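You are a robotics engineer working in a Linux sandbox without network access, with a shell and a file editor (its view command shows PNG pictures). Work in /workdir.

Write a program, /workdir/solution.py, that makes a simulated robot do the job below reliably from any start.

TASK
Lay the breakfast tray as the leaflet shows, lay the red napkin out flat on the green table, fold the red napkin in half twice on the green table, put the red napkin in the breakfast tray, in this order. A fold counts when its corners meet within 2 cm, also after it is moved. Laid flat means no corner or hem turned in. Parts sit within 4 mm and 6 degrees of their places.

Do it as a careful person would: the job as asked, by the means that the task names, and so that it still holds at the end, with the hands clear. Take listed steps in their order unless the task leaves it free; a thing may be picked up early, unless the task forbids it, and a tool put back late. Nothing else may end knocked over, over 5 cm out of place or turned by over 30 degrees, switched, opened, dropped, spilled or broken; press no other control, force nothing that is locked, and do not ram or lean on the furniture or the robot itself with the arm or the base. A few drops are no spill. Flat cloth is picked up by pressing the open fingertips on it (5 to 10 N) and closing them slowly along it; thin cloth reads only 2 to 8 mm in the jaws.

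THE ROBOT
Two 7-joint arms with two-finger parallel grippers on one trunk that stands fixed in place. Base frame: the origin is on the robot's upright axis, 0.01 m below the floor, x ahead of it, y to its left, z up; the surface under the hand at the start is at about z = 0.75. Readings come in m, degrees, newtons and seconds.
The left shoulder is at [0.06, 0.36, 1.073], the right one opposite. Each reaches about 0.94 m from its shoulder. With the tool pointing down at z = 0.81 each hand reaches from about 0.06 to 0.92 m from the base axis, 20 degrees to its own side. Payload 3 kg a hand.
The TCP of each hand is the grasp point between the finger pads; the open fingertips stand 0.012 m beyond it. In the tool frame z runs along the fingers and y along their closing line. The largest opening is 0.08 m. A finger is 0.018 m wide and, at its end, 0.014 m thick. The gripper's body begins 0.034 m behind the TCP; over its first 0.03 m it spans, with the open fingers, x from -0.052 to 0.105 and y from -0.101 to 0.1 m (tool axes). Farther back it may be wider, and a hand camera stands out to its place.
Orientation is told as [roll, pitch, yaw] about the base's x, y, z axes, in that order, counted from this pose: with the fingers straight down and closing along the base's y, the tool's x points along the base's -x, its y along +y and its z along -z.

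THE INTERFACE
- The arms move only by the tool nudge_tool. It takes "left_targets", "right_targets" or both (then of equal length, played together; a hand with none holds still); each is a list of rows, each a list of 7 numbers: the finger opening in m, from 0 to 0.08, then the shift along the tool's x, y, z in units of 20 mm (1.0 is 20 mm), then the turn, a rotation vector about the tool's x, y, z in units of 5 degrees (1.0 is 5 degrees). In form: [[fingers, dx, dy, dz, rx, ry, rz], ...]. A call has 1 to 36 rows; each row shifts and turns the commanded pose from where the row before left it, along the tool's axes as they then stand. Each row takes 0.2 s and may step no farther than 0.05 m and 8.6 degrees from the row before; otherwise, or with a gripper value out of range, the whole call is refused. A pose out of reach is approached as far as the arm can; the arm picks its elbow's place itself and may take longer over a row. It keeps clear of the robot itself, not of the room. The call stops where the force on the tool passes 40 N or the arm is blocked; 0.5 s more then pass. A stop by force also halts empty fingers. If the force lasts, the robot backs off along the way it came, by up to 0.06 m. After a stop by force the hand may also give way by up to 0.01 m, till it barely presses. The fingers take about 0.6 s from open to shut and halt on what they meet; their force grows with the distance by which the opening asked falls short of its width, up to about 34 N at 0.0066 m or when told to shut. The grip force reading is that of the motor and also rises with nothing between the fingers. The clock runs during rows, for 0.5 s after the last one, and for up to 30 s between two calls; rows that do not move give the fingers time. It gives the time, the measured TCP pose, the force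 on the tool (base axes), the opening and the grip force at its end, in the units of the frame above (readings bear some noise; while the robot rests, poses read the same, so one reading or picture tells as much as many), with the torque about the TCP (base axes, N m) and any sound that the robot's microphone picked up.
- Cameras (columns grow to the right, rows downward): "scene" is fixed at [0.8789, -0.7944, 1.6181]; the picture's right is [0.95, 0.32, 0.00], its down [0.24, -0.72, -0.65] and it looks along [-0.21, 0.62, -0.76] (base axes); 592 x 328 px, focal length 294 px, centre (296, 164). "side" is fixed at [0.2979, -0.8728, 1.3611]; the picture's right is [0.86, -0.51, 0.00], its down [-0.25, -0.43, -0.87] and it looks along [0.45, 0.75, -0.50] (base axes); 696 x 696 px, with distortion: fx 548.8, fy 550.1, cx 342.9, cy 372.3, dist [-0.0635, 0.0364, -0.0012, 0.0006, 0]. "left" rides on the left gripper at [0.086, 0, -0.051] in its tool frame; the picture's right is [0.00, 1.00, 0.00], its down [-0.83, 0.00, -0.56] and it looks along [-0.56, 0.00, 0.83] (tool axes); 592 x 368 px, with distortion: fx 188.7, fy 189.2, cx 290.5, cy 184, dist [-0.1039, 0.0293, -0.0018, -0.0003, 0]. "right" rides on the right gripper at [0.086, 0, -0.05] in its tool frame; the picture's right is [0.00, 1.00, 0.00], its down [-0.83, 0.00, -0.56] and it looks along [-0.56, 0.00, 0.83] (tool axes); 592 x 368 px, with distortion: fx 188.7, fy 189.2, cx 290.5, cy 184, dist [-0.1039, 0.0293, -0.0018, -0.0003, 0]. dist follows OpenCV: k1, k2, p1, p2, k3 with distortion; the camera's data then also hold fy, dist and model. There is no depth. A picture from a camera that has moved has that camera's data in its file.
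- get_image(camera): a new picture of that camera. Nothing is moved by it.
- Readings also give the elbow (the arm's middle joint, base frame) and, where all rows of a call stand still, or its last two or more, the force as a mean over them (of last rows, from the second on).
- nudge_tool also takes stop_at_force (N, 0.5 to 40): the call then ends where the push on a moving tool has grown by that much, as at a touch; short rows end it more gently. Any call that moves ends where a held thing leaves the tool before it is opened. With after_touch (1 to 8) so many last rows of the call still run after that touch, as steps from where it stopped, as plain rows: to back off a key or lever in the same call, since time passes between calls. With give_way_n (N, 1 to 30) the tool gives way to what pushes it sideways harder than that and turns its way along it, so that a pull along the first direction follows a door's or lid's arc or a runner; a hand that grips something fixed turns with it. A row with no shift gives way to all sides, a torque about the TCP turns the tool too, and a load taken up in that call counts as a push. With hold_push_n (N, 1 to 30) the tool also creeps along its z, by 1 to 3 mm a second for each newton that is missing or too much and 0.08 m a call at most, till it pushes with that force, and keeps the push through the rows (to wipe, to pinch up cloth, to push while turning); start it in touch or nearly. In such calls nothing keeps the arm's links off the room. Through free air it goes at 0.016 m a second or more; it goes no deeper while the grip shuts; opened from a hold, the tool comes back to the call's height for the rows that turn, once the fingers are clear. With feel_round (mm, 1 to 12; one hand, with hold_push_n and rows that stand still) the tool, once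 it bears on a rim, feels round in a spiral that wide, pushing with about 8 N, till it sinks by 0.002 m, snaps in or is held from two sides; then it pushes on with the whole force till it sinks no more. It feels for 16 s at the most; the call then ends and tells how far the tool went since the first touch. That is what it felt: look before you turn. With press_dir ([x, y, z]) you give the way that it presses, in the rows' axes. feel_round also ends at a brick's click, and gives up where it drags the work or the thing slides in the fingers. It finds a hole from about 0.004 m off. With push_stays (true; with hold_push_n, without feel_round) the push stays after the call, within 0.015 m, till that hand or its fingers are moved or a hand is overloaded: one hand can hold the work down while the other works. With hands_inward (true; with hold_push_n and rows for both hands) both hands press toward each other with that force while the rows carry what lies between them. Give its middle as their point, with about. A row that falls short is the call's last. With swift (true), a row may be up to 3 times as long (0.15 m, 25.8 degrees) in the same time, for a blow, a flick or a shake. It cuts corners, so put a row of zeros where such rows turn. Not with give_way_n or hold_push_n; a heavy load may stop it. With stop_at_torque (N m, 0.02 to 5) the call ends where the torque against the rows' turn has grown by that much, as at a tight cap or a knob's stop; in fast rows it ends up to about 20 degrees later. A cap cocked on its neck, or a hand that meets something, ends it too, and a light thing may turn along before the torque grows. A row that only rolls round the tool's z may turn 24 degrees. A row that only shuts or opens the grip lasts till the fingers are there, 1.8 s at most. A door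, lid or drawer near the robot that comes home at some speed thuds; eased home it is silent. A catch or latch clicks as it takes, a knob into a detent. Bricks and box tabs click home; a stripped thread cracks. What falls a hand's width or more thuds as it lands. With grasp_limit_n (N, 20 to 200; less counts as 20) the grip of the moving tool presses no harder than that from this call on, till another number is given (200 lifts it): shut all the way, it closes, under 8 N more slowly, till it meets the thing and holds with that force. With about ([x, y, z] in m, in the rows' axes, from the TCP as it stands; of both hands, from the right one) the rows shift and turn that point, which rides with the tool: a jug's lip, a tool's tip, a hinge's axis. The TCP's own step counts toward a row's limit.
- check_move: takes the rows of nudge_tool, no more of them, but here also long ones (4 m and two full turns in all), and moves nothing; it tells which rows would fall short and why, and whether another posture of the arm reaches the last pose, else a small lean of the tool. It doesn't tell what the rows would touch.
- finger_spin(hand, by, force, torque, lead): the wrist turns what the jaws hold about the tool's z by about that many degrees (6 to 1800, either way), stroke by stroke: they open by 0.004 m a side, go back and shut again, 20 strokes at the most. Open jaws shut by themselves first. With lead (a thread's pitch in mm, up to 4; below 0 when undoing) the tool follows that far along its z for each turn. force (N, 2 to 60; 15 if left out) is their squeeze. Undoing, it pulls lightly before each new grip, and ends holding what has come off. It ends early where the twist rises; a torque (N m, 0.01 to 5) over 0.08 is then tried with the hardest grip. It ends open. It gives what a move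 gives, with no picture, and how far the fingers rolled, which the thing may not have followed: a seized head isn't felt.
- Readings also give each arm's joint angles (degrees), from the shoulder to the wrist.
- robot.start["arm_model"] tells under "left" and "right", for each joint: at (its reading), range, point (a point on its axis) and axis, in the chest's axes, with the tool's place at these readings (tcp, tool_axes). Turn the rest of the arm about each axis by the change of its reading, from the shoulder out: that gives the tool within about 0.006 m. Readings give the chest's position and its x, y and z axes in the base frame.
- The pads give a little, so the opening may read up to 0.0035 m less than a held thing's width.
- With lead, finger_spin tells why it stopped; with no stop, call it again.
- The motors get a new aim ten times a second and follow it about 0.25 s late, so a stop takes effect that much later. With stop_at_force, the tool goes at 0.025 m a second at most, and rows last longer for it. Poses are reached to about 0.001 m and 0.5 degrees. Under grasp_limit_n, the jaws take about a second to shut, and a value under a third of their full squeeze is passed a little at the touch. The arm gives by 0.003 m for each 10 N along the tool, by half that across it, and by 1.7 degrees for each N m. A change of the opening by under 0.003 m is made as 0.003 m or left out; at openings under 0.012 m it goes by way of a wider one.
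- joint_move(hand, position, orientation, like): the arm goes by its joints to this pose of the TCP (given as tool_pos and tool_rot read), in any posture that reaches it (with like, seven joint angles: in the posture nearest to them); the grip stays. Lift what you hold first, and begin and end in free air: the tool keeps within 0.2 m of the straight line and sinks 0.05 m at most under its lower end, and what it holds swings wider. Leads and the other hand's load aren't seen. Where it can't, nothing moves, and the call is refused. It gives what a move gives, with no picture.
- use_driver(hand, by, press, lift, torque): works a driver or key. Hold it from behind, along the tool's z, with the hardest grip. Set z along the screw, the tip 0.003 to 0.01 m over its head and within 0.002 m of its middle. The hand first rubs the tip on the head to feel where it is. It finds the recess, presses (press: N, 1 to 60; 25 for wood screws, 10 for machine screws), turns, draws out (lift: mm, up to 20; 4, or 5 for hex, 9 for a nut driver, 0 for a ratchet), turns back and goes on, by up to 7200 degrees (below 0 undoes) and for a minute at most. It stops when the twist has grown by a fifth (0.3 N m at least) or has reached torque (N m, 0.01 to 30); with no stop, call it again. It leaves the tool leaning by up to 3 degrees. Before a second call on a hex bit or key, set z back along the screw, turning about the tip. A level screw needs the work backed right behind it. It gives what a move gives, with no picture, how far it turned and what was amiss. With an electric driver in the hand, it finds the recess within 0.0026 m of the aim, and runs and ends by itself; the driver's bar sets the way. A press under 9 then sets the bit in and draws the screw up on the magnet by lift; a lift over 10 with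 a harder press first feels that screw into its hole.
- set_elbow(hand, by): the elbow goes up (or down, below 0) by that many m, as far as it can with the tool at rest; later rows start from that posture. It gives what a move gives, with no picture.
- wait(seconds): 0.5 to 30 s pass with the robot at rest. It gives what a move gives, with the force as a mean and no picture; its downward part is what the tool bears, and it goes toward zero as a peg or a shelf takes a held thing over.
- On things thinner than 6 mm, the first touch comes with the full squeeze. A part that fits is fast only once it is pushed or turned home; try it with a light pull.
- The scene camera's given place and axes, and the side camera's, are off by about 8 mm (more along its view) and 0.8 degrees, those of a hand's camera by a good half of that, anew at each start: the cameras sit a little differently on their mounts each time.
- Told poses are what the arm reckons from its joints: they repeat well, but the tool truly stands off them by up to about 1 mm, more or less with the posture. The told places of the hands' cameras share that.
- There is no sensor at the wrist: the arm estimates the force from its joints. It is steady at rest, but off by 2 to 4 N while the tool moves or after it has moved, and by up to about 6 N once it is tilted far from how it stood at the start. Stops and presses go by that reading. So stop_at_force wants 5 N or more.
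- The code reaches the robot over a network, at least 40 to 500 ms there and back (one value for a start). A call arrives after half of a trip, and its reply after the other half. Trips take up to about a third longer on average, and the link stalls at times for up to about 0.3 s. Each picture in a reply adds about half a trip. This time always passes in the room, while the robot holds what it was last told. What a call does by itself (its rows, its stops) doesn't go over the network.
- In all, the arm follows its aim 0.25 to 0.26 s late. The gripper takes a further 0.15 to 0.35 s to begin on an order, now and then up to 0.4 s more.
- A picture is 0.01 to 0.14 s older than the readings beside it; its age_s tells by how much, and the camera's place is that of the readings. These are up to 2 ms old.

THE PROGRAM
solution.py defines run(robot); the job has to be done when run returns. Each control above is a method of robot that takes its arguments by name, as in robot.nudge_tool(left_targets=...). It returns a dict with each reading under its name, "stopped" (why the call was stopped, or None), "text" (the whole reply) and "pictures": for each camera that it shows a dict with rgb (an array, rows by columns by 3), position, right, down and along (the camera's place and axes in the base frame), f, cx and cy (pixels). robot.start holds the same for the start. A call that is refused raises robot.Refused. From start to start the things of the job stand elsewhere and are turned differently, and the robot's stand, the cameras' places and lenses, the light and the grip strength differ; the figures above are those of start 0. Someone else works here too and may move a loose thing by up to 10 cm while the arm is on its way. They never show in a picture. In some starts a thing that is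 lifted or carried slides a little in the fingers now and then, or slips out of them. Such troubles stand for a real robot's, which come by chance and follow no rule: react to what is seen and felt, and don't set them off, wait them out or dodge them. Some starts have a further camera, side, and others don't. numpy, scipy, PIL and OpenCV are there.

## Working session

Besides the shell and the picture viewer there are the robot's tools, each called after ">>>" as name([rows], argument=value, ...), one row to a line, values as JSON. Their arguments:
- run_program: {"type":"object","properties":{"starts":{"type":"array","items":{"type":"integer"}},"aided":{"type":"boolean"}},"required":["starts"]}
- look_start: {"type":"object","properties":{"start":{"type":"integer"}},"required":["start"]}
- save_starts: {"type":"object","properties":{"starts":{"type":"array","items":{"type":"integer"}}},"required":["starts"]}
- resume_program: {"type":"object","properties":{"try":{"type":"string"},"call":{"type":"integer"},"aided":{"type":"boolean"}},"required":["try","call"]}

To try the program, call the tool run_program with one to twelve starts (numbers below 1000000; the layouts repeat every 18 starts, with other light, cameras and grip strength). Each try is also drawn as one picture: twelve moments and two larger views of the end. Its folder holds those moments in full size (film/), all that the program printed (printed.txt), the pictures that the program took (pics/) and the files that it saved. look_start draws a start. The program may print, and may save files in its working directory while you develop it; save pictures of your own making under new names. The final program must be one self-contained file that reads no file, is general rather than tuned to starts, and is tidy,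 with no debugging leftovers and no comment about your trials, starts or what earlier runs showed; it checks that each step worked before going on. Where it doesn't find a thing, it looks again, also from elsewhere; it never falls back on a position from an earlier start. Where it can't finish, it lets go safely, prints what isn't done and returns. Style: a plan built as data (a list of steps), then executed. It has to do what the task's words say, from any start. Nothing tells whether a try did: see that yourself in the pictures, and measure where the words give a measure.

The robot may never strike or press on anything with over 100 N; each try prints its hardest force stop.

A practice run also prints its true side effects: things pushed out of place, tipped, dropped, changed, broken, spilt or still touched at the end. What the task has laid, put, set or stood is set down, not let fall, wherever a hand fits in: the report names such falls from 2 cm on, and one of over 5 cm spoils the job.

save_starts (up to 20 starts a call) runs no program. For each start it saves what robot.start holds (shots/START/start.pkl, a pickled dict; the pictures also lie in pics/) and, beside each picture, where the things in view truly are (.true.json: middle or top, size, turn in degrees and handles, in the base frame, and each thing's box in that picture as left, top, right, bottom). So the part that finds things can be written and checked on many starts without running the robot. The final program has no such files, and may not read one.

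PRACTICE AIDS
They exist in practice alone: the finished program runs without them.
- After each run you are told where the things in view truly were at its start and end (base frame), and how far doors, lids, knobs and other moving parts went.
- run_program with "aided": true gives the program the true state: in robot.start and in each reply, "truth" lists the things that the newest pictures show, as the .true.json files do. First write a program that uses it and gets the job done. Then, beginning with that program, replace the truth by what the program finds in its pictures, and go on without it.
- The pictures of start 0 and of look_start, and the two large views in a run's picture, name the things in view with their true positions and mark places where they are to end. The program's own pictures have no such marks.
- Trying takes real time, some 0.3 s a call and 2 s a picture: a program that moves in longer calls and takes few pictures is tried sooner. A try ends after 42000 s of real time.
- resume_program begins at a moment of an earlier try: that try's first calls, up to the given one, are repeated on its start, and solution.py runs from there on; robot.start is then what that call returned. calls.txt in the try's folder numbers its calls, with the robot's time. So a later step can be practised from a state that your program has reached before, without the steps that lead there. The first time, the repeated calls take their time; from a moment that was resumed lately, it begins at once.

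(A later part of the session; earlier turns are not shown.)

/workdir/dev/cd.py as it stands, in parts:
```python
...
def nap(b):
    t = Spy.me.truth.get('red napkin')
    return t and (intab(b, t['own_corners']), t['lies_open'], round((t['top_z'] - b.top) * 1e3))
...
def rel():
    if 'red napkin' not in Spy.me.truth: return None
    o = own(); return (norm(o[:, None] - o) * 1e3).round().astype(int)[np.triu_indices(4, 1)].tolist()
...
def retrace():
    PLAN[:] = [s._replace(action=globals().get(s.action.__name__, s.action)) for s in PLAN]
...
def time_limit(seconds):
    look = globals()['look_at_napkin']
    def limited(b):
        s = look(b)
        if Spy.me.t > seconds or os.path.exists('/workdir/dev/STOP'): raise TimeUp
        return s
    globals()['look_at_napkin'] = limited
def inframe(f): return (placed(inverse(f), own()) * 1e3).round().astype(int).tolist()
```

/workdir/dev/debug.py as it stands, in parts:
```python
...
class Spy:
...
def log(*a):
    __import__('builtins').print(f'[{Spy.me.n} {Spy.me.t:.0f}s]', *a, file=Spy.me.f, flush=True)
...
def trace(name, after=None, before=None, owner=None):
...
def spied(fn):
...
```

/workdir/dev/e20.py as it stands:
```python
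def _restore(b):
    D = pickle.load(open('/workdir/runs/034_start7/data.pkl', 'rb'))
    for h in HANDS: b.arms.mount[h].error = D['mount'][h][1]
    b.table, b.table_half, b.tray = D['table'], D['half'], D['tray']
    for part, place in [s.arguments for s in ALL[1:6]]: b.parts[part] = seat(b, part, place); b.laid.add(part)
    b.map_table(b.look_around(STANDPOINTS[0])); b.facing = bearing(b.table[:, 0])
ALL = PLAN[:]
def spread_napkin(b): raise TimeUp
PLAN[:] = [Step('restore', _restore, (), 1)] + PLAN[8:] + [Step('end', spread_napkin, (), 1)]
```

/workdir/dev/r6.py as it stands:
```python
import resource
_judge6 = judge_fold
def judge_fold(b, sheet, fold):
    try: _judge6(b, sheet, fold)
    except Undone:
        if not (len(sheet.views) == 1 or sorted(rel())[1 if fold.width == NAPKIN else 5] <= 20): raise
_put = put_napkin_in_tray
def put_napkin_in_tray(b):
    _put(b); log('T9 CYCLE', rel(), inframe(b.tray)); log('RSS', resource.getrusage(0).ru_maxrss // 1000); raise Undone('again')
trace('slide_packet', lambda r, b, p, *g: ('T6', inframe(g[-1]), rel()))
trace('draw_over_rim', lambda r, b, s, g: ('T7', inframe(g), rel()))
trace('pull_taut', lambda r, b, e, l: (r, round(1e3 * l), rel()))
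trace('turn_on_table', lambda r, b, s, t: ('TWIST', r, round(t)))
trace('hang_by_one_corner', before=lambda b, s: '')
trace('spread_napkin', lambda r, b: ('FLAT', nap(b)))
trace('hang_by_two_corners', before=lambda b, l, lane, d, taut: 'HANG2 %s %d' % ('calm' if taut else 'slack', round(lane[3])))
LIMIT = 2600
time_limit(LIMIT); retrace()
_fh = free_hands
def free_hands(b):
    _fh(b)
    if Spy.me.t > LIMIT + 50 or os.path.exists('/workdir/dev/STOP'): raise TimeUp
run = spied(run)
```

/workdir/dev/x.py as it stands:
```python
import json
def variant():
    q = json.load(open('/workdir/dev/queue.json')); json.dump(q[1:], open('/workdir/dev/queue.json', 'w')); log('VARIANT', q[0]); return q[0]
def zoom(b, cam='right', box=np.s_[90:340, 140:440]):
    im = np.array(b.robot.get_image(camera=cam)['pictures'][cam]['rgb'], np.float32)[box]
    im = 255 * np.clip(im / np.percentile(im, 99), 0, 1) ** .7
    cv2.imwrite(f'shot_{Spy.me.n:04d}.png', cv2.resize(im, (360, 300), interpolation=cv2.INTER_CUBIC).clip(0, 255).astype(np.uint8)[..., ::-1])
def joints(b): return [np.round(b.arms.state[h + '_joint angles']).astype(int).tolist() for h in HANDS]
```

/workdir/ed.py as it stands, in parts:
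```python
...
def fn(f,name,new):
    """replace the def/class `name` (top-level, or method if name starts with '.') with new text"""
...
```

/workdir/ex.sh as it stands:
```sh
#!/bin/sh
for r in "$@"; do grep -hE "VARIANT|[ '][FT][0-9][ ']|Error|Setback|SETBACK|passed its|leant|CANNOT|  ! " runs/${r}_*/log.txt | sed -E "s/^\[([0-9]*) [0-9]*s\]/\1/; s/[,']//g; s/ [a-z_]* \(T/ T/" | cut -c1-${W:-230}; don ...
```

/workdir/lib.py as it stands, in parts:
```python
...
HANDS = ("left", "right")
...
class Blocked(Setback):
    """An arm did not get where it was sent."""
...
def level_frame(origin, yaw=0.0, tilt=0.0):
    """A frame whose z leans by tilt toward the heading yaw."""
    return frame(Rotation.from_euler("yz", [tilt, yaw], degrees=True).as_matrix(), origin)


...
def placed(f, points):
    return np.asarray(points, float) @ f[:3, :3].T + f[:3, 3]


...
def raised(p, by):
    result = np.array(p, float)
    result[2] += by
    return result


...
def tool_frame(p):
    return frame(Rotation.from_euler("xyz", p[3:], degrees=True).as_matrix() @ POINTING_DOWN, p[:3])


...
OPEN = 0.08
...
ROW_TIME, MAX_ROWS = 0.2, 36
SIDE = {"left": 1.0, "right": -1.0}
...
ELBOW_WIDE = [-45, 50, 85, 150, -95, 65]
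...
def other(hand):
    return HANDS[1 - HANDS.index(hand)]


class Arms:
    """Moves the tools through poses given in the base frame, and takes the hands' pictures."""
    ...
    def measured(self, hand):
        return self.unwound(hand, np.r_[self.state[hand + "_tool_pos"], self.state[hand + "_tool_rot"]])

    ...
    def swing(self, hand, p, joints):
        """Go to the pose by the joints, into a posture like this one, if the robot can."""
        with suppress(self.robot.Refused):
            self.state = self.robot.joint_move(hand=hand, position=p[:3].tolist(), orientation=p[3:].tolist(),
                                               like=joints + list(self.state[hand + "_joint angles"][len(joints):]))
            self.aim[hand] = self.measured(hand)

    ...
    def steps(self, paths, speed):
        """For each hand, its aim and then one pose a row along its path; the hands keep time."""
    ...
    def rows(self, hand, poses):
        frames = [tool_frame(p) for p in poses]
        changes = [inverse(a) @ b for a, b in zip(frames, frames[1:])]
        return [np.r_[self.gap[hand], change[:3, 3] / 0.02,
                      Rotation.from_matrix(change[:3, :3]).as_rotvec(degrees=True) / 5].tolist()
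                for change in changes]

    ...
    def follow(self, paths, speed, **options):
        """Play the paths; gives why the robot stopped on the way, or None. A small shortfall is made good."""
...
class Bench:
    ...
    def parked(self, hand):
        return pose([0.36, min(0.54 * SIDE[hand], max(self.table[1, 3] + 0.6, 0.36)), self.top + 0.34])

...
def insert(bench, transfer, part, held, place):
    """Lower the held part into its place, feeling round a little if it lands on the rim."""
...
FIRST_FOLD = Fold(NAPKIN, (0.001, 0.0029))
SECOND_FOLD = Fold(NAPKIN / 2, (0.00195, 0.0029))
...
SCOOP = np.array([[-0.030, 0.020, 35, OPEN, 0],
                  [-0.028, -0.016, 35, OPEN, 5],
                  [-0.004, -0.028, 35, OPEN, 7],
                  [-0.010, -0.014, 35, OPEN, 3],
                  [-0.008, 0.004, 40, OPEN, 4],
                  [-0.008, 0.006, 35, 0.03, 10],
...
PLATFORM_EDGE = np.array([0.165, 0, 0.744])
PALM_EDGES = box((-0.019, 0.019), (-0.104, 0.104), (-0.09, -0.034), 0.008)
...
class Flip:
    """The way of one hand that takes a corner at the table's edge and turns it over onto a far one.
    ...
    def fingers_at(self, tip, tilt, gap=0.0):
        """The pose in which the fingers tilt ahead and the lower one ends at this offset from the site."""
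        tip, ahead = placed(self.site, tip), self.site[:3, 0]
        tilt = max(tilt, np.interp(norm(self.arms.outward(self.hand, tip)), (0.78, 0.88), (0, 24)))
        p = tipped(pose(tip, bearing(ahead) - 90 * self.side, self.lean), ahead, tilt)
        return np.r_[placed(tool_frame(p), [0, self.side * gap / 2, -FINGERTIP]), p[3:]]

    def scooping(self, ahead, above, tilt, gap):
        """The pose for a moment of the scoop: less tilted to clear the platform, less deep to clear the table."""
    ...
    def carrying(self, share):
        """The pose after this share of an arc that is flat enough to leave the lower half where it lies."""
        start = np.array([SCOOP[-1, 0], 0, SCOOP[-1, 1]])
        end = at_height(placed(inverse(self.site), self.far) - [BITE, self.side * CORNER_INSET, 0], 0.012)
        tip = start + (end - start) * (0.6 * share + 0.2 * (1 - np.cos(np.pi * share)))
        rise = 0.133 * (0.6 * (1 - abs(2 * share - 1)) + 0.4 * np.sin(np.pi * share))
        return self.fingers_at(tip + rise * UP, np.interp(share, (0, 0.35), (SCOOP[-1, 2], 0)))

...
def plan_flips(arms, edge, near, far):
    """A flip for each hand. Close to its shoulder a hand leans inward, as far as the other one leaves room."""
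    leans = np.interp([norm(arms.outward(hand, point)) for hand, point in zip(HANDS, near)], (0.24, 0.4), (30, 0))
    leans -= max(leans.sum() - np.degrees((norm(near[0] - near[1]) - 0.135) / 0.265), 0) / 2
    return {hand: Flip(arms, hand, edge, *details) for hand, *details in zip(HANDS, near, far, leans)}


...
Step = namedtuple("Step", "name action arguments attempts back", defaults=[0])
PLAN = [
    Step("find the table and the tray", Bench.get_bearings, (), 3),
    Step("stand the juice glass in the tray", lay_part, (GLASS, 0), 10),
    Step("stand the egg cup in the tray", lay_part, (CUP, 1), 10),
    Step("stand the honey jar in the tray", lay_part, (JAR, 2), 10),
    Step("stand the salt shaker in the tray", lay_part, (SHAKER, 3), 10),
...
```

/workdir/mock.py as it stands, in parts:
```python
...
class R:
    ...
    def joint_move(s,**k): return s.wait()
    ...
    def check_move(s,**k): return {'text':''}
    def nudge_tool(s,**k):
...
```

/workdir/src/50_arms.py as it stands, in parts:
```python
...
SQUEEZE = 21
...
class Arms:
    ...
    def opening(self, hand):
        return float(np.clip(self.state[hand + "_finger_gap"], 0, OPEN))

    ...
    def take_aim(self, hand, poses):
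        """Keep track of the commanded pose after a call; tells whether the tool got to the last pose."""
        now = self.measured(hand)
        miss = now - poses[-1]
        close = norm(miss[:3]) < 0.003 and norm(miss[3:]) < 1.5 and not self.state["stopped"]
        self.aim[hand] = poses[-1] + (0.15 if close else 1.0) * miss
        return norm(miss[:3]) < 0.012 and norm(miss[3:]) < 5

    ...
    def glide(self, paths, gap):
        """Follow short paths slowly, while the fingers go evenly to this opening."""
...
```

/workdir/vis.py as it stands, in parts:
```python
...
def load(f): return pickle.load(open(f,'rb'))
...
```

```bash
cd /workdir && W=460 ./ex.sh 139 | grep -v lean | head -50
```

```text
10   ! nudge_tool [right hand out of reach approached as far as the arm can: row 14 (row 14: joint 4 at its end (1 is at the shoulder); short by 0.01 m and 3.0 degrees)]
11   ! nudge_tool [right hand out of reach approached as far as the arm can: row 1 (row 1: joint 4 at its end (1 is at the shoulder); short by 0.008 m and 2.0 degrees)]
12   ! swing refused right [-45 50 85 150 -95 65]
13 T1    left left hand would fall short: row 6 7 (row 6: the arm would meet the robots body; short by 0.007 m and 3.0 degrees; another posture of the arm reaches the last pose)
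17 T1    right right hand would fall short: row 1 2 3 4 (row 1: joint 4 at its end (1 is at the shoulder); short by 0.043 m and 5.0 degrees; another posture of the arm reaches the last pose)
20 T1    right right hand would fall short: row 1 2 3 4 (row 1: joint 4 at its end (1 is at the shoulder); short by 0.043 m and 5.0 degrees; another posture of the arm reaches the last pose)
20 T1 28 368 [ 0.21 -0.18] the arm fell short [(l 1 nnnn) (r 30 nnnn)]
22   ! swing refused right [-45 50 85 150 -95 65]
23 T1    left left hand would fall short: row 7 8 (row 7: the arm would meet the robots body; short by 0.006 m and 3.0 degrees; another posture of the arm reaches the last pose)
27 T1    right right hand would fall short: row 6 7 8 (row 6: the arm would meet the robots body; short by 0.009 m and 4.0 degrees; another posture of the arm reaches the last pose)
30 T1 28 184 [ 0.21 -0.09] None [(l -14 nnnn) (r 16 nnnn)]
32   ! swing refused right [-45 50 85 150 -95 65]
40 T1 70 368 [ 0.27 -0.08] None [(l 11 yyyy) (r 30 ynny)]
51 T1 70 184 [0.28 0.01] None [(l 2 yyyn) (r 0 yyyn)]
62 T1 55 368 [ 0.29 -0.09] None [(l 11 yyyy) (r 26 ynyy)]
73 T1 55 184 [ 0.27 -0.02] None [(l -1 yynn) (r 3 yyyn)]
84 T1 41 368 [0.34 0.02] None [(l 11 yyyy) (r 15 yyyy)]
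95 T1 41 184 [0.34 0.02] None [(l 2 yyyn) (r 0 yyyn)]
96   ! swing refused left [-45 50 85 150 -95 65]
102 T1    right right hand would fall short: row 7 8 (row 7: the arm would meet the robots body; short by 0.004 m and 2.0 degrees; another posture of the arm reaches the last pose)
105 T1 46 368 [0.22 0.01] None [(l 21 ynyy) (r 21 nnnn)]
109 T1    left left hand would fall short: row 5 (row 5: the arm would meet the robots body; short by 0.007 m and 2.0 degrees; another posture of the arm reaches the last pose)
113 T1    right right hand would fall short: row 5 (row 5: the arm would meet the robots body; short by 0.011 m and 4.0 degrees; another posture of the arm reaches the last pose)
116 T1 46 184 [0.22 0.01] None [(l 2 nnyn) (r 0 nnnn)]
127 T1 65 368 [0.26 0.04] None [(l 27 ynyy) (r 15 yyyy)]
138 T1 65 184 [ 0.27 -0.01] None [(l 0 yyyn) (r 2 yyyn)]
149 T1 66 368 [0.26 0.01] None [(l 23 yyyy) (r 19 yyyy)]
160 T1 66 184 [ 0.26 -0.01] None [(l 0 yyyn) (r 2 yyyn)]
171 T1 7 368 [ 0.3  -0.01] None [(l 20 yyyy) (r 19 yyyy)]
182 T1 7 184 [ 0.3  -0.01] None [(l 0 yyyn) (r 2 yyyn)]
```

```bash
cd /workdir && cat > dev/e22.py <<'EOF'
import re
def _try(b):
    a = b.arms
    for hand in HANDS:
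      for lean in (0, 20):
        for x in (.185, .21, .235, .25):
          E = level_frame([x, 0, .75]); f = Flip(a, hand, E, np.array([x, .07 * SIDE[hand], .75]), None, lean); out = []
          if x == .185:
              a.follow({hand: [f.fingers_at([.05, 0, .08], 20, OPEN)], other(hand): [b.parked(other(hand))]}, .24); a.swing(hand, a.aim[hand], ELBOW_WIDE)
          for tilt in (12, 18, 25, 35):
            zs = .03 - .002 * np.arange(34)
            P = [a.aim[hand]] + [f.fingers_at([0, 0, z], tilt, OPEN) for z in zs]
            t = b.robot.check_move(**{hand + '_targets': a.rows(hand, P)})['text']
            m = re.search(r'short: row (\d+)', t)
            k = int(m.group(1)) - 1 if m else 33
            beyond, _, over = (placed(tool_frame(P[k + 1]), PALM_EDGES) - PLATFORM_EDGE).T
            out.append((tilt, round(zs[k] * 1e3), 'B' if 'body' in t else '?', round(1e3 * (over + 2.5 * np.maximum(beyond, 0)).min())))
          log('T1', hand[0], 'ln', lean, x, out)
    raise TimeUp
PLAN[1:] = [Step('try', _try, (), 1), Step('end', spread_napkin, (), 1)]
EOF
./build.sh dev/debug.py dev/cd.py dev/x.py dev/ft.py dev/r6.py dev/e20.py dev/e22.py
```

```text
(no output)
```

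>>> resume_program(try="034_start7", call=305, aided=true)

```text
start 7: the program ran to its end; ended at 643 s after 81 calls; force stops 0; side effects: none; picture: runs/140_start7/film.png
truly, at the start (base frame, m): blue juice glass middle [0.682, 0.247, 0.79], turned -34.0 degrees; white egg cup middle [0.599, 0.129, 0.775], turned 44.0 degrees; small honey jar middle [0.743, 0.006, 0.772], turned -94.0 degrees; salt shaker middle [0.455, 0.145, 0.781], turned -88.0 degrees; white egg middle [0.517, 0.248, 0.768], turned 46.0 degrees; red napkin middle [0.606, -0.141, 0.769], its own corners [[0.62, -0.041, 0.756], [0.515, -0.115, 0.753], [0.532, -0.257, 0.749], [0.705, -0.144, 0.749]], 31% lying open; green table top [0.658, -0.129, 0.749], turned -88.0 degrees; breakfast tray top [0.488, -0.461, 0.755], turned -88.0 degrees; egg rest middle [0.391, 0.27, 0.756], turned -88.0 degrees; breakfast tray middle [0.522, -0.46, 0.758], turned -88.0 degrees
truly, at the end (base frame, m): blue juice glass middle [0.638, -0.375, 0.796], turned -35.0 degrees; white egg cup middle [0.641, -0.434, 0.781], turned -61.0 degrees; small honey jar middle [0.644, -0.491, 0.778], turned -49.0 degrees; salt shaker middle [0.646, -0.544, 0.787], turned -43.0 degrees; white egg middle [0.641, -0.434, 0.819], turned -148.0 degrees; red napkin middle [0.615, 0.093, 0.75], its own corners [[0.433, -0.088, 0.752], [0.436, 0.272, 0.749], [0.796, 0.283, 0.749], [0.801, -0.086, 0.749]], 96% lying open; green table top [0.658, -0.129, 0.749], turned -88.0 degrees; breakfast tray top [0.488, -0.462, 0.755], turned -88.0 degrees; egg rest middle [0.391, 0.27, 0.756], turned -88.0 degrees; breakfast tray middle [0.522, -0.46, 0.758], turned -88.0 degrees
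```

```bash
cd /workdir && W=260 ./ex.sh 140 | head -50
```

```text
10   ! swing refused left [-45 50 85 150 -95 65]
14 T1 l ln 0 0.185 [(12 -30 B 8) (18 -26 B 4) (25 -22 B -1) (35 -18 B -11)]
18 T1 l ln 0 0.21 [(12 -36 ? 2) (18 -36 ? -6) (25 -30 B -9) (35 -20 B -13)]
22 T1 l ln 0 0.235 [(12 -36 ? 2) (18 -36 ? -6) (25 -36 ? -15) (35 -20 B -13)]
26 T1 l ln 0 0.25 [(12 -36 ? 34) (18 -36 ? 19) (25 -36 ? 1) (35 -32 B -14)]
32 T1 l ln 20 0.185 [(12 -28 B 1) (18 -22 B -1) (25 -20 B -8) (35 -12 B -13)]
36 T1 l ln 20 0.21 [(12 -36 ? -7) (18 -30 B -9) (25 -24 B -12) (35 -12 B -13)]
40 T1 l ln 20 0.235 [(12 -36 ? -7) (18 -36 ? -15) (25 -36 ? -24) (35 -16 B -17)]
44 T1 l ln 20 0.25 [(12 -36 ? 30) (18 -36 ? 17) (25 -36 ? 1) (35 -32 B -16)]
45   ! nudge_tool ["right hand out of reach approached as far as the arm can: row 8 (row 8: the arm would meet the robots body; short by 0.021 m and 4.0 degrees)"]
45   ! swing refused right [-45 50 85 150 -95 65]
49 T1 r ln 0 0.185 [(12 30 B 68) (18 30 B 60) (25 30 B 51) (35 30 B 37)]
53 T1 r ln 0 0.21 [(12 30 B 68) (18 30 B 60) (25 30 B 51) (35 30 B 37)]
57 T1 r ln 0 0.235 [(12 30 B 68) (18 30 B 60) (25 30 B 51) (35 30 B 37)]
61 T1 r ln 0 0.25 [(12 30 B 100) (18 30 B 85) (25 30 B 67) (35 30 B 48)]
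62   ! nudge_tool ["right hand out of reach approached as far as the arm can: row 1 (row 1: the arm would meet the robots body; short by 0.028 m and 5.0 degrees)"]
62   ! swing refused right [-45 50 85 150 -95 65]
66 T1 r ln 20 0.185 [(12 30 B 59) (18 30 B 51) (25 30 B 42) (35 30 B 29)]
70 T1 r ln 20 0.21 [(12 30 B 59) (18 30 B 51) (25 30 B 42) (35 30 B 29)]
74 T1 r ln 20 0.235 [(12 30 B 59) (18 30 B 51) (25 30 B 42) (35 30 B 29)]
78 T1 r ln 20 0.25 [(12 30 B 96) (18 30 B 83) (25 30 B 67) (35 30 B 46)]
```

```bash
cd /workdir && cat > dev/e22.py <<'EOF'
import re
def swing(self, hand, p, joints):
    try:
        self.state = self.robot.joint_move(hand=hand, position=p[:3].tolist(), orientation=p[3:].tolist(), like=joints + list(self.state[hand + "_joint angles"][len(joints):]))
        self.aim[hand] = self.measured(hand)
    except self.robot.Refused as e: log('T1 refused', hand, str(e)[:200])
Arms.swing = swing
def _try(b):
    a = b.arms; T = pickle.load(open('/workdir/tables.pkl', 'rb'))
    for st in (46, 70, 28):
      for fold in FIRST_FOLD, SECOND_FOLD:
        table, half = T[st][:2]
        r = (.075, .16) if fold.width > .3 else (-.015, .25)
        E = min((table @ level_frame([-half[0], x, 0]) for x in np.arange(*r, .005)), key=lambda e: abs(placed(e, [.1, 0, 0])[1]))
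        flips = plan_flips(a, E, placed(E, [[-.021, k * (fold.width / 2 - .02), 0] for k in (1, -1)]), placed(E, [[.35, k * fold.width / 2, 0] for k in (1, -1)]))
        why = a.follow({hand: [flip.fingers_at([0.18, 0.02 * flip.side, 0.13], 15, OPEN)] for hand, flip in flips.items()}, .24)
        for hand in HANDS: a.swing(hand, a.aim[hand], [-55, 65, 90, 150, -90, 90])
        log('T1 far', st, joints(b))
        why = a.follow({hand: [flip.fingers_at([0.06, 0.02 * flip.side, 0.13], 15, OPEN)] for hand, flip in flips.items()}, .24)
        log('T1 entry', why, joints(b))
        for hand in HANDS: a.swing(hand, a.aim[hand], [-55, 65, 90, 150, -90, 90])
        why = a.follow({hand: [raised(flip.scooping(*SCOOP[0, :4]), .01)] for hand, flip in flips.items()}, .12)
        log('T1 down', why, joints(b))
        for hand, flip in flips.items():
            path = [flip.scooping(*m[:4]) for m in SCOOP] + [flip.carrying(t) for t in (.15, .35, .6, 1)]
            if not a.can_follow({hand: path}): log('T1   ', LAST[0][:150], [round(p[3]) for p in path[:6]])
        a.follow({hand: [flip.fingers_at([0.18, 0.02 * flip.side, 0.13], 15, OPEN)] for hand, flip in flips.items()}, .24)
    raise TimeUp
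LAST = ['']
def can_follow(self, paths):
    targets = {}
    for hand, poses in self.steps(paths, 0.24).items():
        some = np.unique(np.linspace(0, len(poses) - 1, MAX_ROWS).round().astype(int))
        targets[hand + "_targets"] = self.rows(hand, poses[some])
    LAST[0] = self.robot.check_move(**targets)["text"].replace('\n', ' ')
    return "would fall short" not in LAST[0]
Arms.can_follow = can_follow
PLAN[1:] = [Step('try', _try, (), 1), Step('end', spread_napkin, (), 1)]
EOF
./build.sh dev/debug.py dev/cd.py dev/x.py dev/ft.py dev/r6.py dev/e20.py dev/e22.py
```

```text
(no output)
```

>>> resume_program(try="034_start7", call=305, aided=true)

```text
start 7: the program ran to its end; ended at 711 s after 70 calls; force stops 0; side effects: none; picture: runs/141_start7/film.png
truly, at the start (base frame, m): blue juice glass middle [0.682, 0.247, 0.79], turned -34.0 degrees; white egg cup middle [0.599, 0.129, 0.775], turned 44.0 degrees; small honey jar middle [0.743, 0.006, 0.772], turned -94.0 degrees; salt shaker middle [0.455, 0.145, 0.781], turned -88.0 degrees; white egg middle [0.517, 0.248, 0.768], turned 46.0 degrees; red napkin middle [0.606, -0.141, 0.769], its own corners [[0.62, -0.041, 0.756], [0.515, -0.115, 0.753], [0.532, -0.257, 0.749], [0.705, -0.144, 0.749]], 31% lying open; green table top [0.658, -0.129, 0.749], turned -88.0 degrees; breakfast tray top [0.488, -0.461, 0.755], turned -88.0 degrees; egg rest middle [0.391, 0.27, 0.756], turned -88.0 degrees; breakfast tray middle [0.522, -0.46, 0.758], turned -88.0 degrees
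truly, at the end (base frame, m): blue juice glass middle [0.638, -0.375, 0.796], turned -35.0 degrees; white egg cup middle [0.641, -0.434, 0.781], turned -61.0 degrees; small honey jar middle [0.644, -0.491, 0.778], turned -49.0 degrees; salt shaker middle [0.646, -0.544, 0.787], turned -43.0 degrees; white egg middle [0.641, -0.434, 0.819], turned -148.0 degrees; red napkin middle [0.615, 0.093, 0.75], its own corners [[0.433, -0.088, 0.752], [0.436, 0.272, 0.749], [0.796, 0.283, 0.749], [0.801, -0.086, 0.749]], 96% lying open; green table top [0.658, -0.129, 0.749], turned -88.0 degrees; breakfast tray top [0.488, -0.462, 0.755], turned -88.0 degrees; egg rest middle [0.391, 0.27, 0.756], turned -88.0 degrees; breakfast tray middle [0.522, -0.46, 0.758], turned -88.0 degrees
```

```bash
cd /workdir && W=260 ./ex.sh 141 | grep -v lean| head -60
```

```text
12 T1 far 46 [[-57 61 92 146 -87 88 1] [-58 61 93 147 -85 88 4]]
13 T1 entry None [[-68 42 108 163 -73 72 9] [-58 71 100 162 -83 99 18]]
13 T1 refused left it found no way there; nothing moved
15   ! nudge_tool ["right hand out of reach approached as far as the arm can: row 1 (row 1: the arm would meet the robots body; short by 0.022 m and 3.0 degrees)"]
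15 T1 down the arm fell short [[-80 24 122 167 -66 54 11] [-58 68 100 162 -82 96 18]]
17 T1    right hand would fall short: row 1 2 3 4 (row 1: the arm would meet the robots body; short by 0.035 m and 5.0 degrees; another posture of the arm  [-37 -15 -15 -15 -30 -23]
21 T1 far 46 [[-53 49 87 145 -83 58 2] [-54 72 91 146 -94 77 6]]
22 T1 entry None [[-59 48 99 160 -82 59 15] [-55 71 96 160 -92 80 20]]
25 T1 down None [[-57 -11 126 162 -91 25 68] [-54 -12 125 161 -87 23 68]]
26 T1    left hand would fall short: row 3 (row 3: the arm would meet the robots body; short by 0.007 m and 2.0 degrees; another posture of the arm reaches th [35 19 18 21 34 27]
27 T1    right hand would fall short: row 3 (row 3: the arm would meet the robots body; short by 0.013 m and 4.0 degrees; another posture of the arm reaches t [-35 -20 -18 -21 -34 -27]
31 T1 far 70 [[-35 36 72 132 -73 54 -8] [-66 57 90 146 -88 91 -2]]
32 T1 entry None [[-50 28 90 150 -70 49 2] [-81 34 108 164 -72 72 5]]
33 T1 refused right it found no way there; nothing moved
34 T1 down None [[-25 60 76 159 -112 88 45] [-83 -8 136 170 -66 37 40]]
40 T1 far 70 [[-48 70 86 134 -94 73 -7] [-50 48 81 139 -83 54 3]]
41 T1 entry None [[-55 69 91 152 -94 74 5] [-56 45 92 154 -83 54 16]]
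44 T1 down None [[-34 63 75 163 -124 83 42] [-25 62 76 159 -116 86 54]]
50 T1 far 28 [[-35 69 86 134 -92 75 9] [-91 58 97 160 -95 88 -11]]
51   ! nudge_tool ["right hand out of reach approached as far as the arm can: row 2 (row 2: the arm would meet the robots body; short by 0.01 m and 0.0 degrees)"]
52   ! nudge_tool ["right hand out of reach approached as far as the arm can: row 1 (row 1: the arm would meet the robots body; short by 0.008 m and 0.0 degrees)"]
52 T1 entry the arm fell short [[-36 67 90 144 -91 77 19] [-137 24 144 173 -74 48 -13]]
53 T1 refused right it found no way there; nothing moved
54   ! nudge_tool ["right hand out of reach approached as far as the arm can: row 1 (row 1: the arm would meet the robots body; short by 0.022 m and 2.0 degrees)"]
54 T1 down the arm fell short [[-33 63 88 146 -93 74 24] [-137 24 144 173 -74 48 -13]]
55 T1    left hand would fall short: row 6 7 (row 6: the arm would meet the robots body; short by 0.005 m and 2.0 degrees; another posture of the arm reaches [35 15 15 16 30 24]
56 T1    right hand would fall short: row 1 2 3 4 (row 1: the arm would meet the robots body; short by 0.045 m and 4.0 degrees; another posture of the arm  [-35 -10 -10 -10 -21 -17]
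60 T1 far 28 [[-44 76 85 139 -101 63 6] [-62 63 93 150 -89 84 3]]
61 T1 entry None [[-44 74 88 153 -104 67 22] [-81 31 118 167 -67 55 8]]
62 T1 refused right it found no way there; nothing moved
63 T1 down None [[-18 74 74 159 -133 87 51] [-74 -6 143 169 -73 36 57]]
64 T1    left hand would fall short: row 4 5 (row 4: the arm would meet the robots body; short by 0.006 m and 3.0 degrees; another posture of the arm reaches [36 13 13 13 26 21]
65 T1    right hand would fall short: row 4 5 (row 4: the arm would meet the robots body; short by 0.011 m and 6.0 degrees; another posture of the arm reache [-36 -13 -13 -13 -26 -21]
```

```bash
cd /workdir && cat > /tmp/e.py <<'EOF'
import sys; sys.path.insert(0,'/workdir')
from ed import *
fn('src/50_arms.py','.glide','''    def glide(self, paths, gap):
        """Follow short paths slowly and as far as the arms can, while the fingers go evenly to this opening."""
        steps, targets = self.steps(paths, 0.05), {}
        for hand, poses in steps.items():
            table = np.array(self.rows(hand, poses))
            table[:, 0] = np.linspace(self.gap[hand], gap, len(poses))[1:]
            targets[hand + "_targets"], self.gap[hand] = table.tolist(), gap
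        self.state = self.robot.nudge_tool(**targets, grasp_limit_n=SQUEEZE)
        for hand, poses in steps.items():
            self.take_aim(hand, poses)
        if self.state["stopped"]:
            raise Blocked(self.state["stopped"])
''')
EOF
python /tmp/e.py; cat > dev/r7.py <<'EOF'
import resource
trace('put_napkin_in_tray', lambda r, b: ('T9 DONE', rel(), inframe(b.tray), resource.getrusage(0).ru_maxrss // 1000))
trace('slide_packet', lambda r, b, p, *g: ('T6', inframe(g[-1]), rel()))
trace('draw_over_rim', lambda r, b, s, g: ('T7', inframe(g), rel()))
trace('pull_taut', lambda r, b, e, l: (r, round(1e3 * l), rel()))
trace('turn_on_table', lambda r, b, s, t: ('TWIST', r, round(t)))
trace('hang_by_one_corner', before=lambda b, s: '')
trace('spread_napkin', lambda r, b: ('FLAT', nap(b)))
trace('hang_by_two_corners', before=lambda b, l, lane, d, taut: 'HANG2 %s %d' % ('calm' if taut else 'slack', round(lane[3])))
LIMIT = 3600
time_limit(LIMIT); retrace()
_fh = free_hands
def free_hands(b):
    _fh(b)
    if Spy.me.t > LIMIT + 50 or os.path.exists('/workdir/dev/STOP'): raise TimeUp
run = spied(run)
EOF
cat dev/debug.py dev/cd.py dev/x.py; cat sq.py; ./build.sh dev/debug.py dev/cd.py dev/x.py dev/ft.py dev/r7.py; df -h /workdir | tail -1
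```

```text
# ======== development only ========
import pickle, time, traceback
np.set_printoptions(precision=4, suppress=True, linewidth=200)
TRUE = dict(zip(PARTS, ['blue juice glass', 'white egg cup', 'small honey jar', 'salt shaker', 'white egg']))
JOINTS = []
class Spy:
    me = None
    def __init__(s, robot):
        s.r = robot; s.start = robot.start; s.Refused = robot.Refused; s.n = 0; s.t = 0; s.truth = {}; Spy.me = s; s.last = None; s.pics = {}; s.f = open('log.txt', 'w'); s.t0 = time.time()
    def __getattr__(s, name):
        def call(**kw):
            r = getattr(s.r, name)(**kw); s.n += 1
            if 'time_s' in r: s.t = r['time_s']; s.last = r; JOINTS.append((s.n, {k: r[k] for k in r if k.endswith(('angles', 'elbow', 'tool_pos', 'tool_rot', '_force', 'gap'))}))
            for t in r.get('truth') or []: s.truth[t['name'] + ('_top' if 'top' in t else '')] = t
            ex = [l for l in r['text'].split('\n') if not l.startswith(('left_', 'right_', 'chest', 'time_s', 'left joints', 'right joints', 'taken', 'stops so far', 'hardest press')) and 'as much as was asked' not in l]
            if ex and name != 'check_move': log('  !', name, str(ex)[:260])
            if name == 'check_move': s.checked = r['text']
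            if name == 'get_image':
                c = kw['camera']; s.pics[s.n] = dict({k: v for k, v in r['pictures'][c].items() if k != 'rgb'}, cam=c, truth=dict(s.truth), read={k: v for k, v in (s.last or {}).items() if k not in ('text', 'truth', 'pictures')})
            return r
        return call
def log(*a):
    __import__('builtins').print(f'[{Spy.me.n} {Spy.me.t:.0f}s]', *a, file=Spy.me.f, flush=True)
def true_frame(part):
    t = Spy.me.truth.get(TRUE[part])
    return None if t is None else level_frame(t['centre'], t['yaw'] - 90, t['tilt'])
def fr(f): return None if f is None else f'{(f[:3, 3] * 1e3).round(1)} tilt {angle_between(f[:3, 2], UP):.1f}@{bearing(f[:, 2]):.0f}'
def trace(name, after=None, before=None, owner=None):
    fn = getattr(owner, name) if owner else globals()[name]
    def w(*a, **k):
        if before: log(name, '>', before(*a, **k))
        try: r = fn(*a, **k)
        except Setback as e:
            if not getattr(e, 'seen', 0): log('SETBACK in', name, e); e.seen = 1
            raise
        if after: log(name, after(r, *a, **k))
        return r
    setattr(owner, name, w) if owner else globals().__setitem__(name, w)
def true_held(b, hand, part):
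    t = true_frame(part)
    return None if t is None else inverse(tool_frame(b.arms.measured(hand))) @ t
trace('locate', lambda r, b, p: (p.name, [q.name[:5] for q in b.parts], fr(b.parts[p]), fr(true_frame(p))))
trace('uncover', lambda r, b, p: p.name)
trace('make_room', lambda r, b, p: p.name)
trace('plan_transfer', lambda r, b, p, g: r and (r.hand, round(float(r.cost), 1), r.take.round(3).tolist(), r.give.round(3).tolist(), 'direct' if r.goal is g else 'relay'))
trace('pick_up', lambda r, b, h, p, t: (fr(r), fr(true_held(b, h, p)), b.arms.opening(h)))
trace('check_hold', lambda r, b, h, p, held, v: ('same' if r is held else 'SLID ' + fr(r), fr(true_held(b, h, p)), b.arms.opening(h)))
trace('touch', lambda r, a, h, g, *x: (r, ((a.measured(h) - g)[:3] * 1e3).round(1).tolist(), a.force(h).tolist()), owner=Arms)
trace('seen_in_seat', lambda r, b, p, pl, h: ('goal', fr(seat(b, p, pl)), 'seen', fr(r), 'true', fr(true_frame(p))))
trace('lay_part')
BENCH = []
_init = Bench.__init__
def _keep(self, robot): _init(self, robot); BENCH.append(self)
Bench.__init__ = _keep
def spied(fn):
    def run(robot):
        spy = Spy(robot)
        try: fn(spy)
        except Exception as e: type(e).__name__ == 'TimeUp' or log(traceback.format_exc()) or __import__('builtins').print(traceback.format_exc()[-200:])
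        finally:
            b = BENCH[-1]
            log('END real', round(time.time() - spy.t0))
            pickle.dump(dict(joints=JOINTS, pics=spy.pics, mount={h: (m.told, m.error) for h, m in b.arms.mount.items()}, table=b.table, half=b.table_half, tray=b.tray), open('data.pkl', 'wb'))
    return run
import os
def tp(b, x, y, z=0.0): return placed(b.table, [x, y, z])
def intab(b, p): return (placed(inverse(b.table), p) * 1e3).round().astype(int).tolist()
def own(): return np.array(Spy.me.truth['red napkin']['own_corners'])
def face(): o = own(); return '+' if np.cross(o[1] - o[0], o[2] - o[1])[2] > 0 else '-'
def nap(b):
    t = Spy.me.truth.get('red napkin')
    return t and (intab(b, t['own_corners']), t['lies_open'], round((t['top_z'] - b.top) * 1e3))
def gaps(b): return [round(b.arms.opening(h) * 1e3, 1) for h in HANDS]
def hands(b): return [(h[0], intab(b, b.arms.measured(h)[:3]), round(b.arms.opening(h) * 1e3, 1), b.arms.force(h).round().tolist()) for h in HANDS]
def snap(b, cam='scene'):
    b.robot.get_image(camera=cam); log('snap', nap(b), hands(b))
_sheet = Sheet.__init__
def _sheet2(self, b, views, *a):
    _sheet(self, b, views, *a)
    c = self.chart; im = c.rgb.astype(np.uint8).copy()
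    def cell(p): return tuple(int(q) for q in np.round(c.cells(p))[::-1])
    for p in self.edge[::3]: cv2.circle(im, cell(p), 0, (255, 255, 0), -1)
    for q in self.corners: cv2.circle(im, cell(q.point), 5 + int(6 * q.squareness), (0, 255, 255), 1)
    if 'red napkin' in Spy.me.truth:
        for p, col in zip(own(), [(255, 255, 255), (0, 0, 255), (0, 0, 0), (255, 0, 255)]): cv2.circle(im, cell(p), 3, col, -1)
    b.pic = (im, cell, Spy.me.n); save_top(b)
    q = self.quadrangle(0); log('sheet', (q.sides * 1e3).round().astype(int), round(q.stray * 1e3), nap(b))
def save_top(b):
    im = b.pic[0][15:325, 30:][::-1, ::-1].copy()
    cv2.putText(im, f'{b.pic[2]}', (44, 34), 0, 0.6, (255, 255, 255), 1)
    cv2.imwrite(f'top_{b.pic[2]:04d}.png', im[..., ::-1])
Sheet.__init__ = _sheet2
def restored(robot, src):
    b = Bench(robot); D = pickle.load(open(f'/workdir/runs/{src}/data.pkl', 'rb'))
    for h in HANDS: b.arms.mount[h].error = D['mount'][h][1]
    b.table, b.table_half, b.tray = D['table'], D['half'], D['tray']
    return b
def rel():
    if 'red napkin' not in Spy.me.truth: return None
    o = own(); return (norm(o[:, None] - o) * 1e3).round().astype(int)[np.triu_indices(4, 1)].tolist()
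def inlift(l):
    if 'red napkin' not in Spy.me.truth: return None
    return (placed(inverse(level_frame([*l.place[:2], l.bench.top], l.place[3])), own()) * 1e3).round().astype(int).tolist()
def shot(b, cam):
    im = np.array(b.robot.get_image(camera=cam)['pictures'][cam]['rgb'], np.uint8)
    im = cv2.resize(im, (500, 500))[120:420, 100:460] if cam == 'side' else im[20:320, 110:470] if cam == 'scene' else cv2.resize(im[:340, 86:494], (360, 300))
    cv2.imwrite(f'shot_{Spy.me.n:04d}.png', im[..., ::-1])
def swivel(b):
    out = []
    for h in HANDS:
        s = b.arms.shoulder[h]; d = b.arms.measured(h)[:3] - s
        out.append(int(SIDE[h] * (np.array(b.arms.state[h + '_elbow']) - s) @ heading(bearing(d) + 90) * 100))
    return out
_take = Lift.take
def _take2(l, *a, **k):
    b = l.bench; n0 = len(b.tried)
    ok = False
    try: _take(l, *a, **k); ok = True
    finally:
        for h, p in l.pinches.items():
            miss = not ok and any(q is p.pose for q in b.tried[n0:])
            log('PINCH', h[0], 'gap', p.gap, 'MISS' if miss else round(b.arms.opening(h) * 1e3, 1), intab(b, p.pose[:3])[:2], 'yaw', round(p.pose[5]), 'lean', round(p.pose[4]), 'sw', swivel(b)[h == 'right'])
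            if hasattr(b, 'pic'): cv2.line(b.pic[0], *[b.pic[1](p.pose[:3] + k * p.gap / 2 * heading(p.pose[5] + 90)) for k in (1, -1)], (0, 0, 0) if miss else (255, 255, 255), 2)
        if hasattr(b, 'pic'): save_top(b)
Lift.take = _take2
trace('stretch', lambda r, l: round(l.span(), 3), owner=Lift)
trace('lay', lambda r, l, lane, d, *a: (intab(l.bench, lane[:3])[:2], round(lane[3]), 'run%d' % round(1e3 * (d.run - d.length)), gaps(l.bench), inlift(l)), owner=Lift)
trace('let_go_of_hem', lambda r, l, *a: inlift(l), owner=Lift)
trace('push_over', lambda r, l: inlift(l), owner=Lift)
_cf = Arms.can_follow
def _cf2(a, paths):
    r = _cf(a, paths)
    if not r: log('CANNOT', getattr(Spy.me, 'checked', '')[:330].replace('\n', ' '))
    return r
Arms.can_follow = _cf2
trace('packet_frame', lambda r, b, s: ('PACKET', rel()))
trace('free_hands')
def print(*a): log('PRINT', *a)
def retrace():
    PLAN[:] = [s._replace(action=globals().get(s.action.__name__, s.action)) for s in PLAN]
def closeup(b, h, pt, yaw, z=.05):
    b.arms.gap[h] = OPEN
    b.travel({h: pose(at_height(pt, b.top + z) + .02 * heading(yaw), yaw)}, .08); shot(b, h)
class TimeUp(Exception): pass
def time_limit(seconds):
    look = globals()['look_at_napkin']
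    def limited(b):
        s = look(b)
        if Spy.me.t > seconds or os.path.exists('/workdir/dev/STOP'): raise TimeUp
        return s
    globals()['look_at_napkin'] = limited
def inframe(f): return (placed(inverse(f), own()) * 1e3).round().astype(int).tolist()
import json
def variant():
    q = json.load(open('/workdir/dev/queue.json')); json.dump(q[1:], open('/workdir/dev/queue.json', 'w')); log('VARIANT', q[0]); return q[0]
def zoom(b, cam='right', box=np.s_[90:340, 140:440]):
    im = np.array(b.robot.get_image(camera=cam)['pictures'][cam]['rgb'], np.float32)[box]
    im = 255 * np.clip(im / np.percentile(im, 99), 0, 1) ** .7
    cv2.imwrite(f'shot_{Spy.me.n:04d}.png', cv2.resize(im, (360, 300), interpolation=cv2.INTER_CUBIC).clip(0, 255).astype(np.uint8)[..., ::-1])
def joints(b): return [np.round(b.arms.state[h + '_joint angles']).astype(int).tolist() for h in HANDS]
"""sequence of napkin actions per start: sq.py RUN"""
import re,glob,sys
for f in sorted(glob.glob(f'runs/{sys.argv[1]}_start*/log.txt'),key=lambda s:int(s.split('start')[1].split('/')[0])):
    out=[]; want=False; last=''
    for l in open(f):
        m=re.match(r'\[(\d+) (\d+)s\] (.*)',l)
        if not m: continue
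        n,t,x=m.groups()
        if x.startswith('HANG2'): w=x.split(); out.append(f'{n}'+w[1][0].upper()+('v' if int(w[2])>90 else '^'))
        elif x.startswith('PINCH') and 'MISS' in x: out.append('x'+x[6])
        elif x.startswith('lay '):
            want=True
            if re.search(r'(79|80)\.\d',x): out.append('one')
        elif x.startswith('sheet') and want: out.append('='+x.split(']],')[1].split(',')[0].strip()[1:]); want=False
        elif x.startswith('FOLD '): w=x.split(); out.append(f'| {n}F{w[1]}'); last=w[1]
        elif x.startswith('FOLDED'): r=sorted(eval(x[7:])); out.append(str(r[:2] if last=='1' else r[-1:]).replace(' ',''))
        elif 'TWIST' in x: out.append('@' if 'True' in x else '@no')
        elif x.startswith('STALL'): out.append('stall')
        elif x.startswith('CYCLE'): out.append(f'DONE{max(eval(x[6:]))}@{t}')
        elif x.startswith('PRINT') and 'napkin' in x.split(':')[0] and not any(k in x for k in('did not catch','again','nowhere')) or 'askew' in x and 'PRINT' in x or 'ready' in x and 'PRINT' in x: out.append('<'+' '.join(x.split()[-2:])[:14]+'>')
    print(f.split('start')[1].split('/')[0]+':',' '.join(out).replace(' =','='))
/dev/vda        252G  9.5G   72G  12% /
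```

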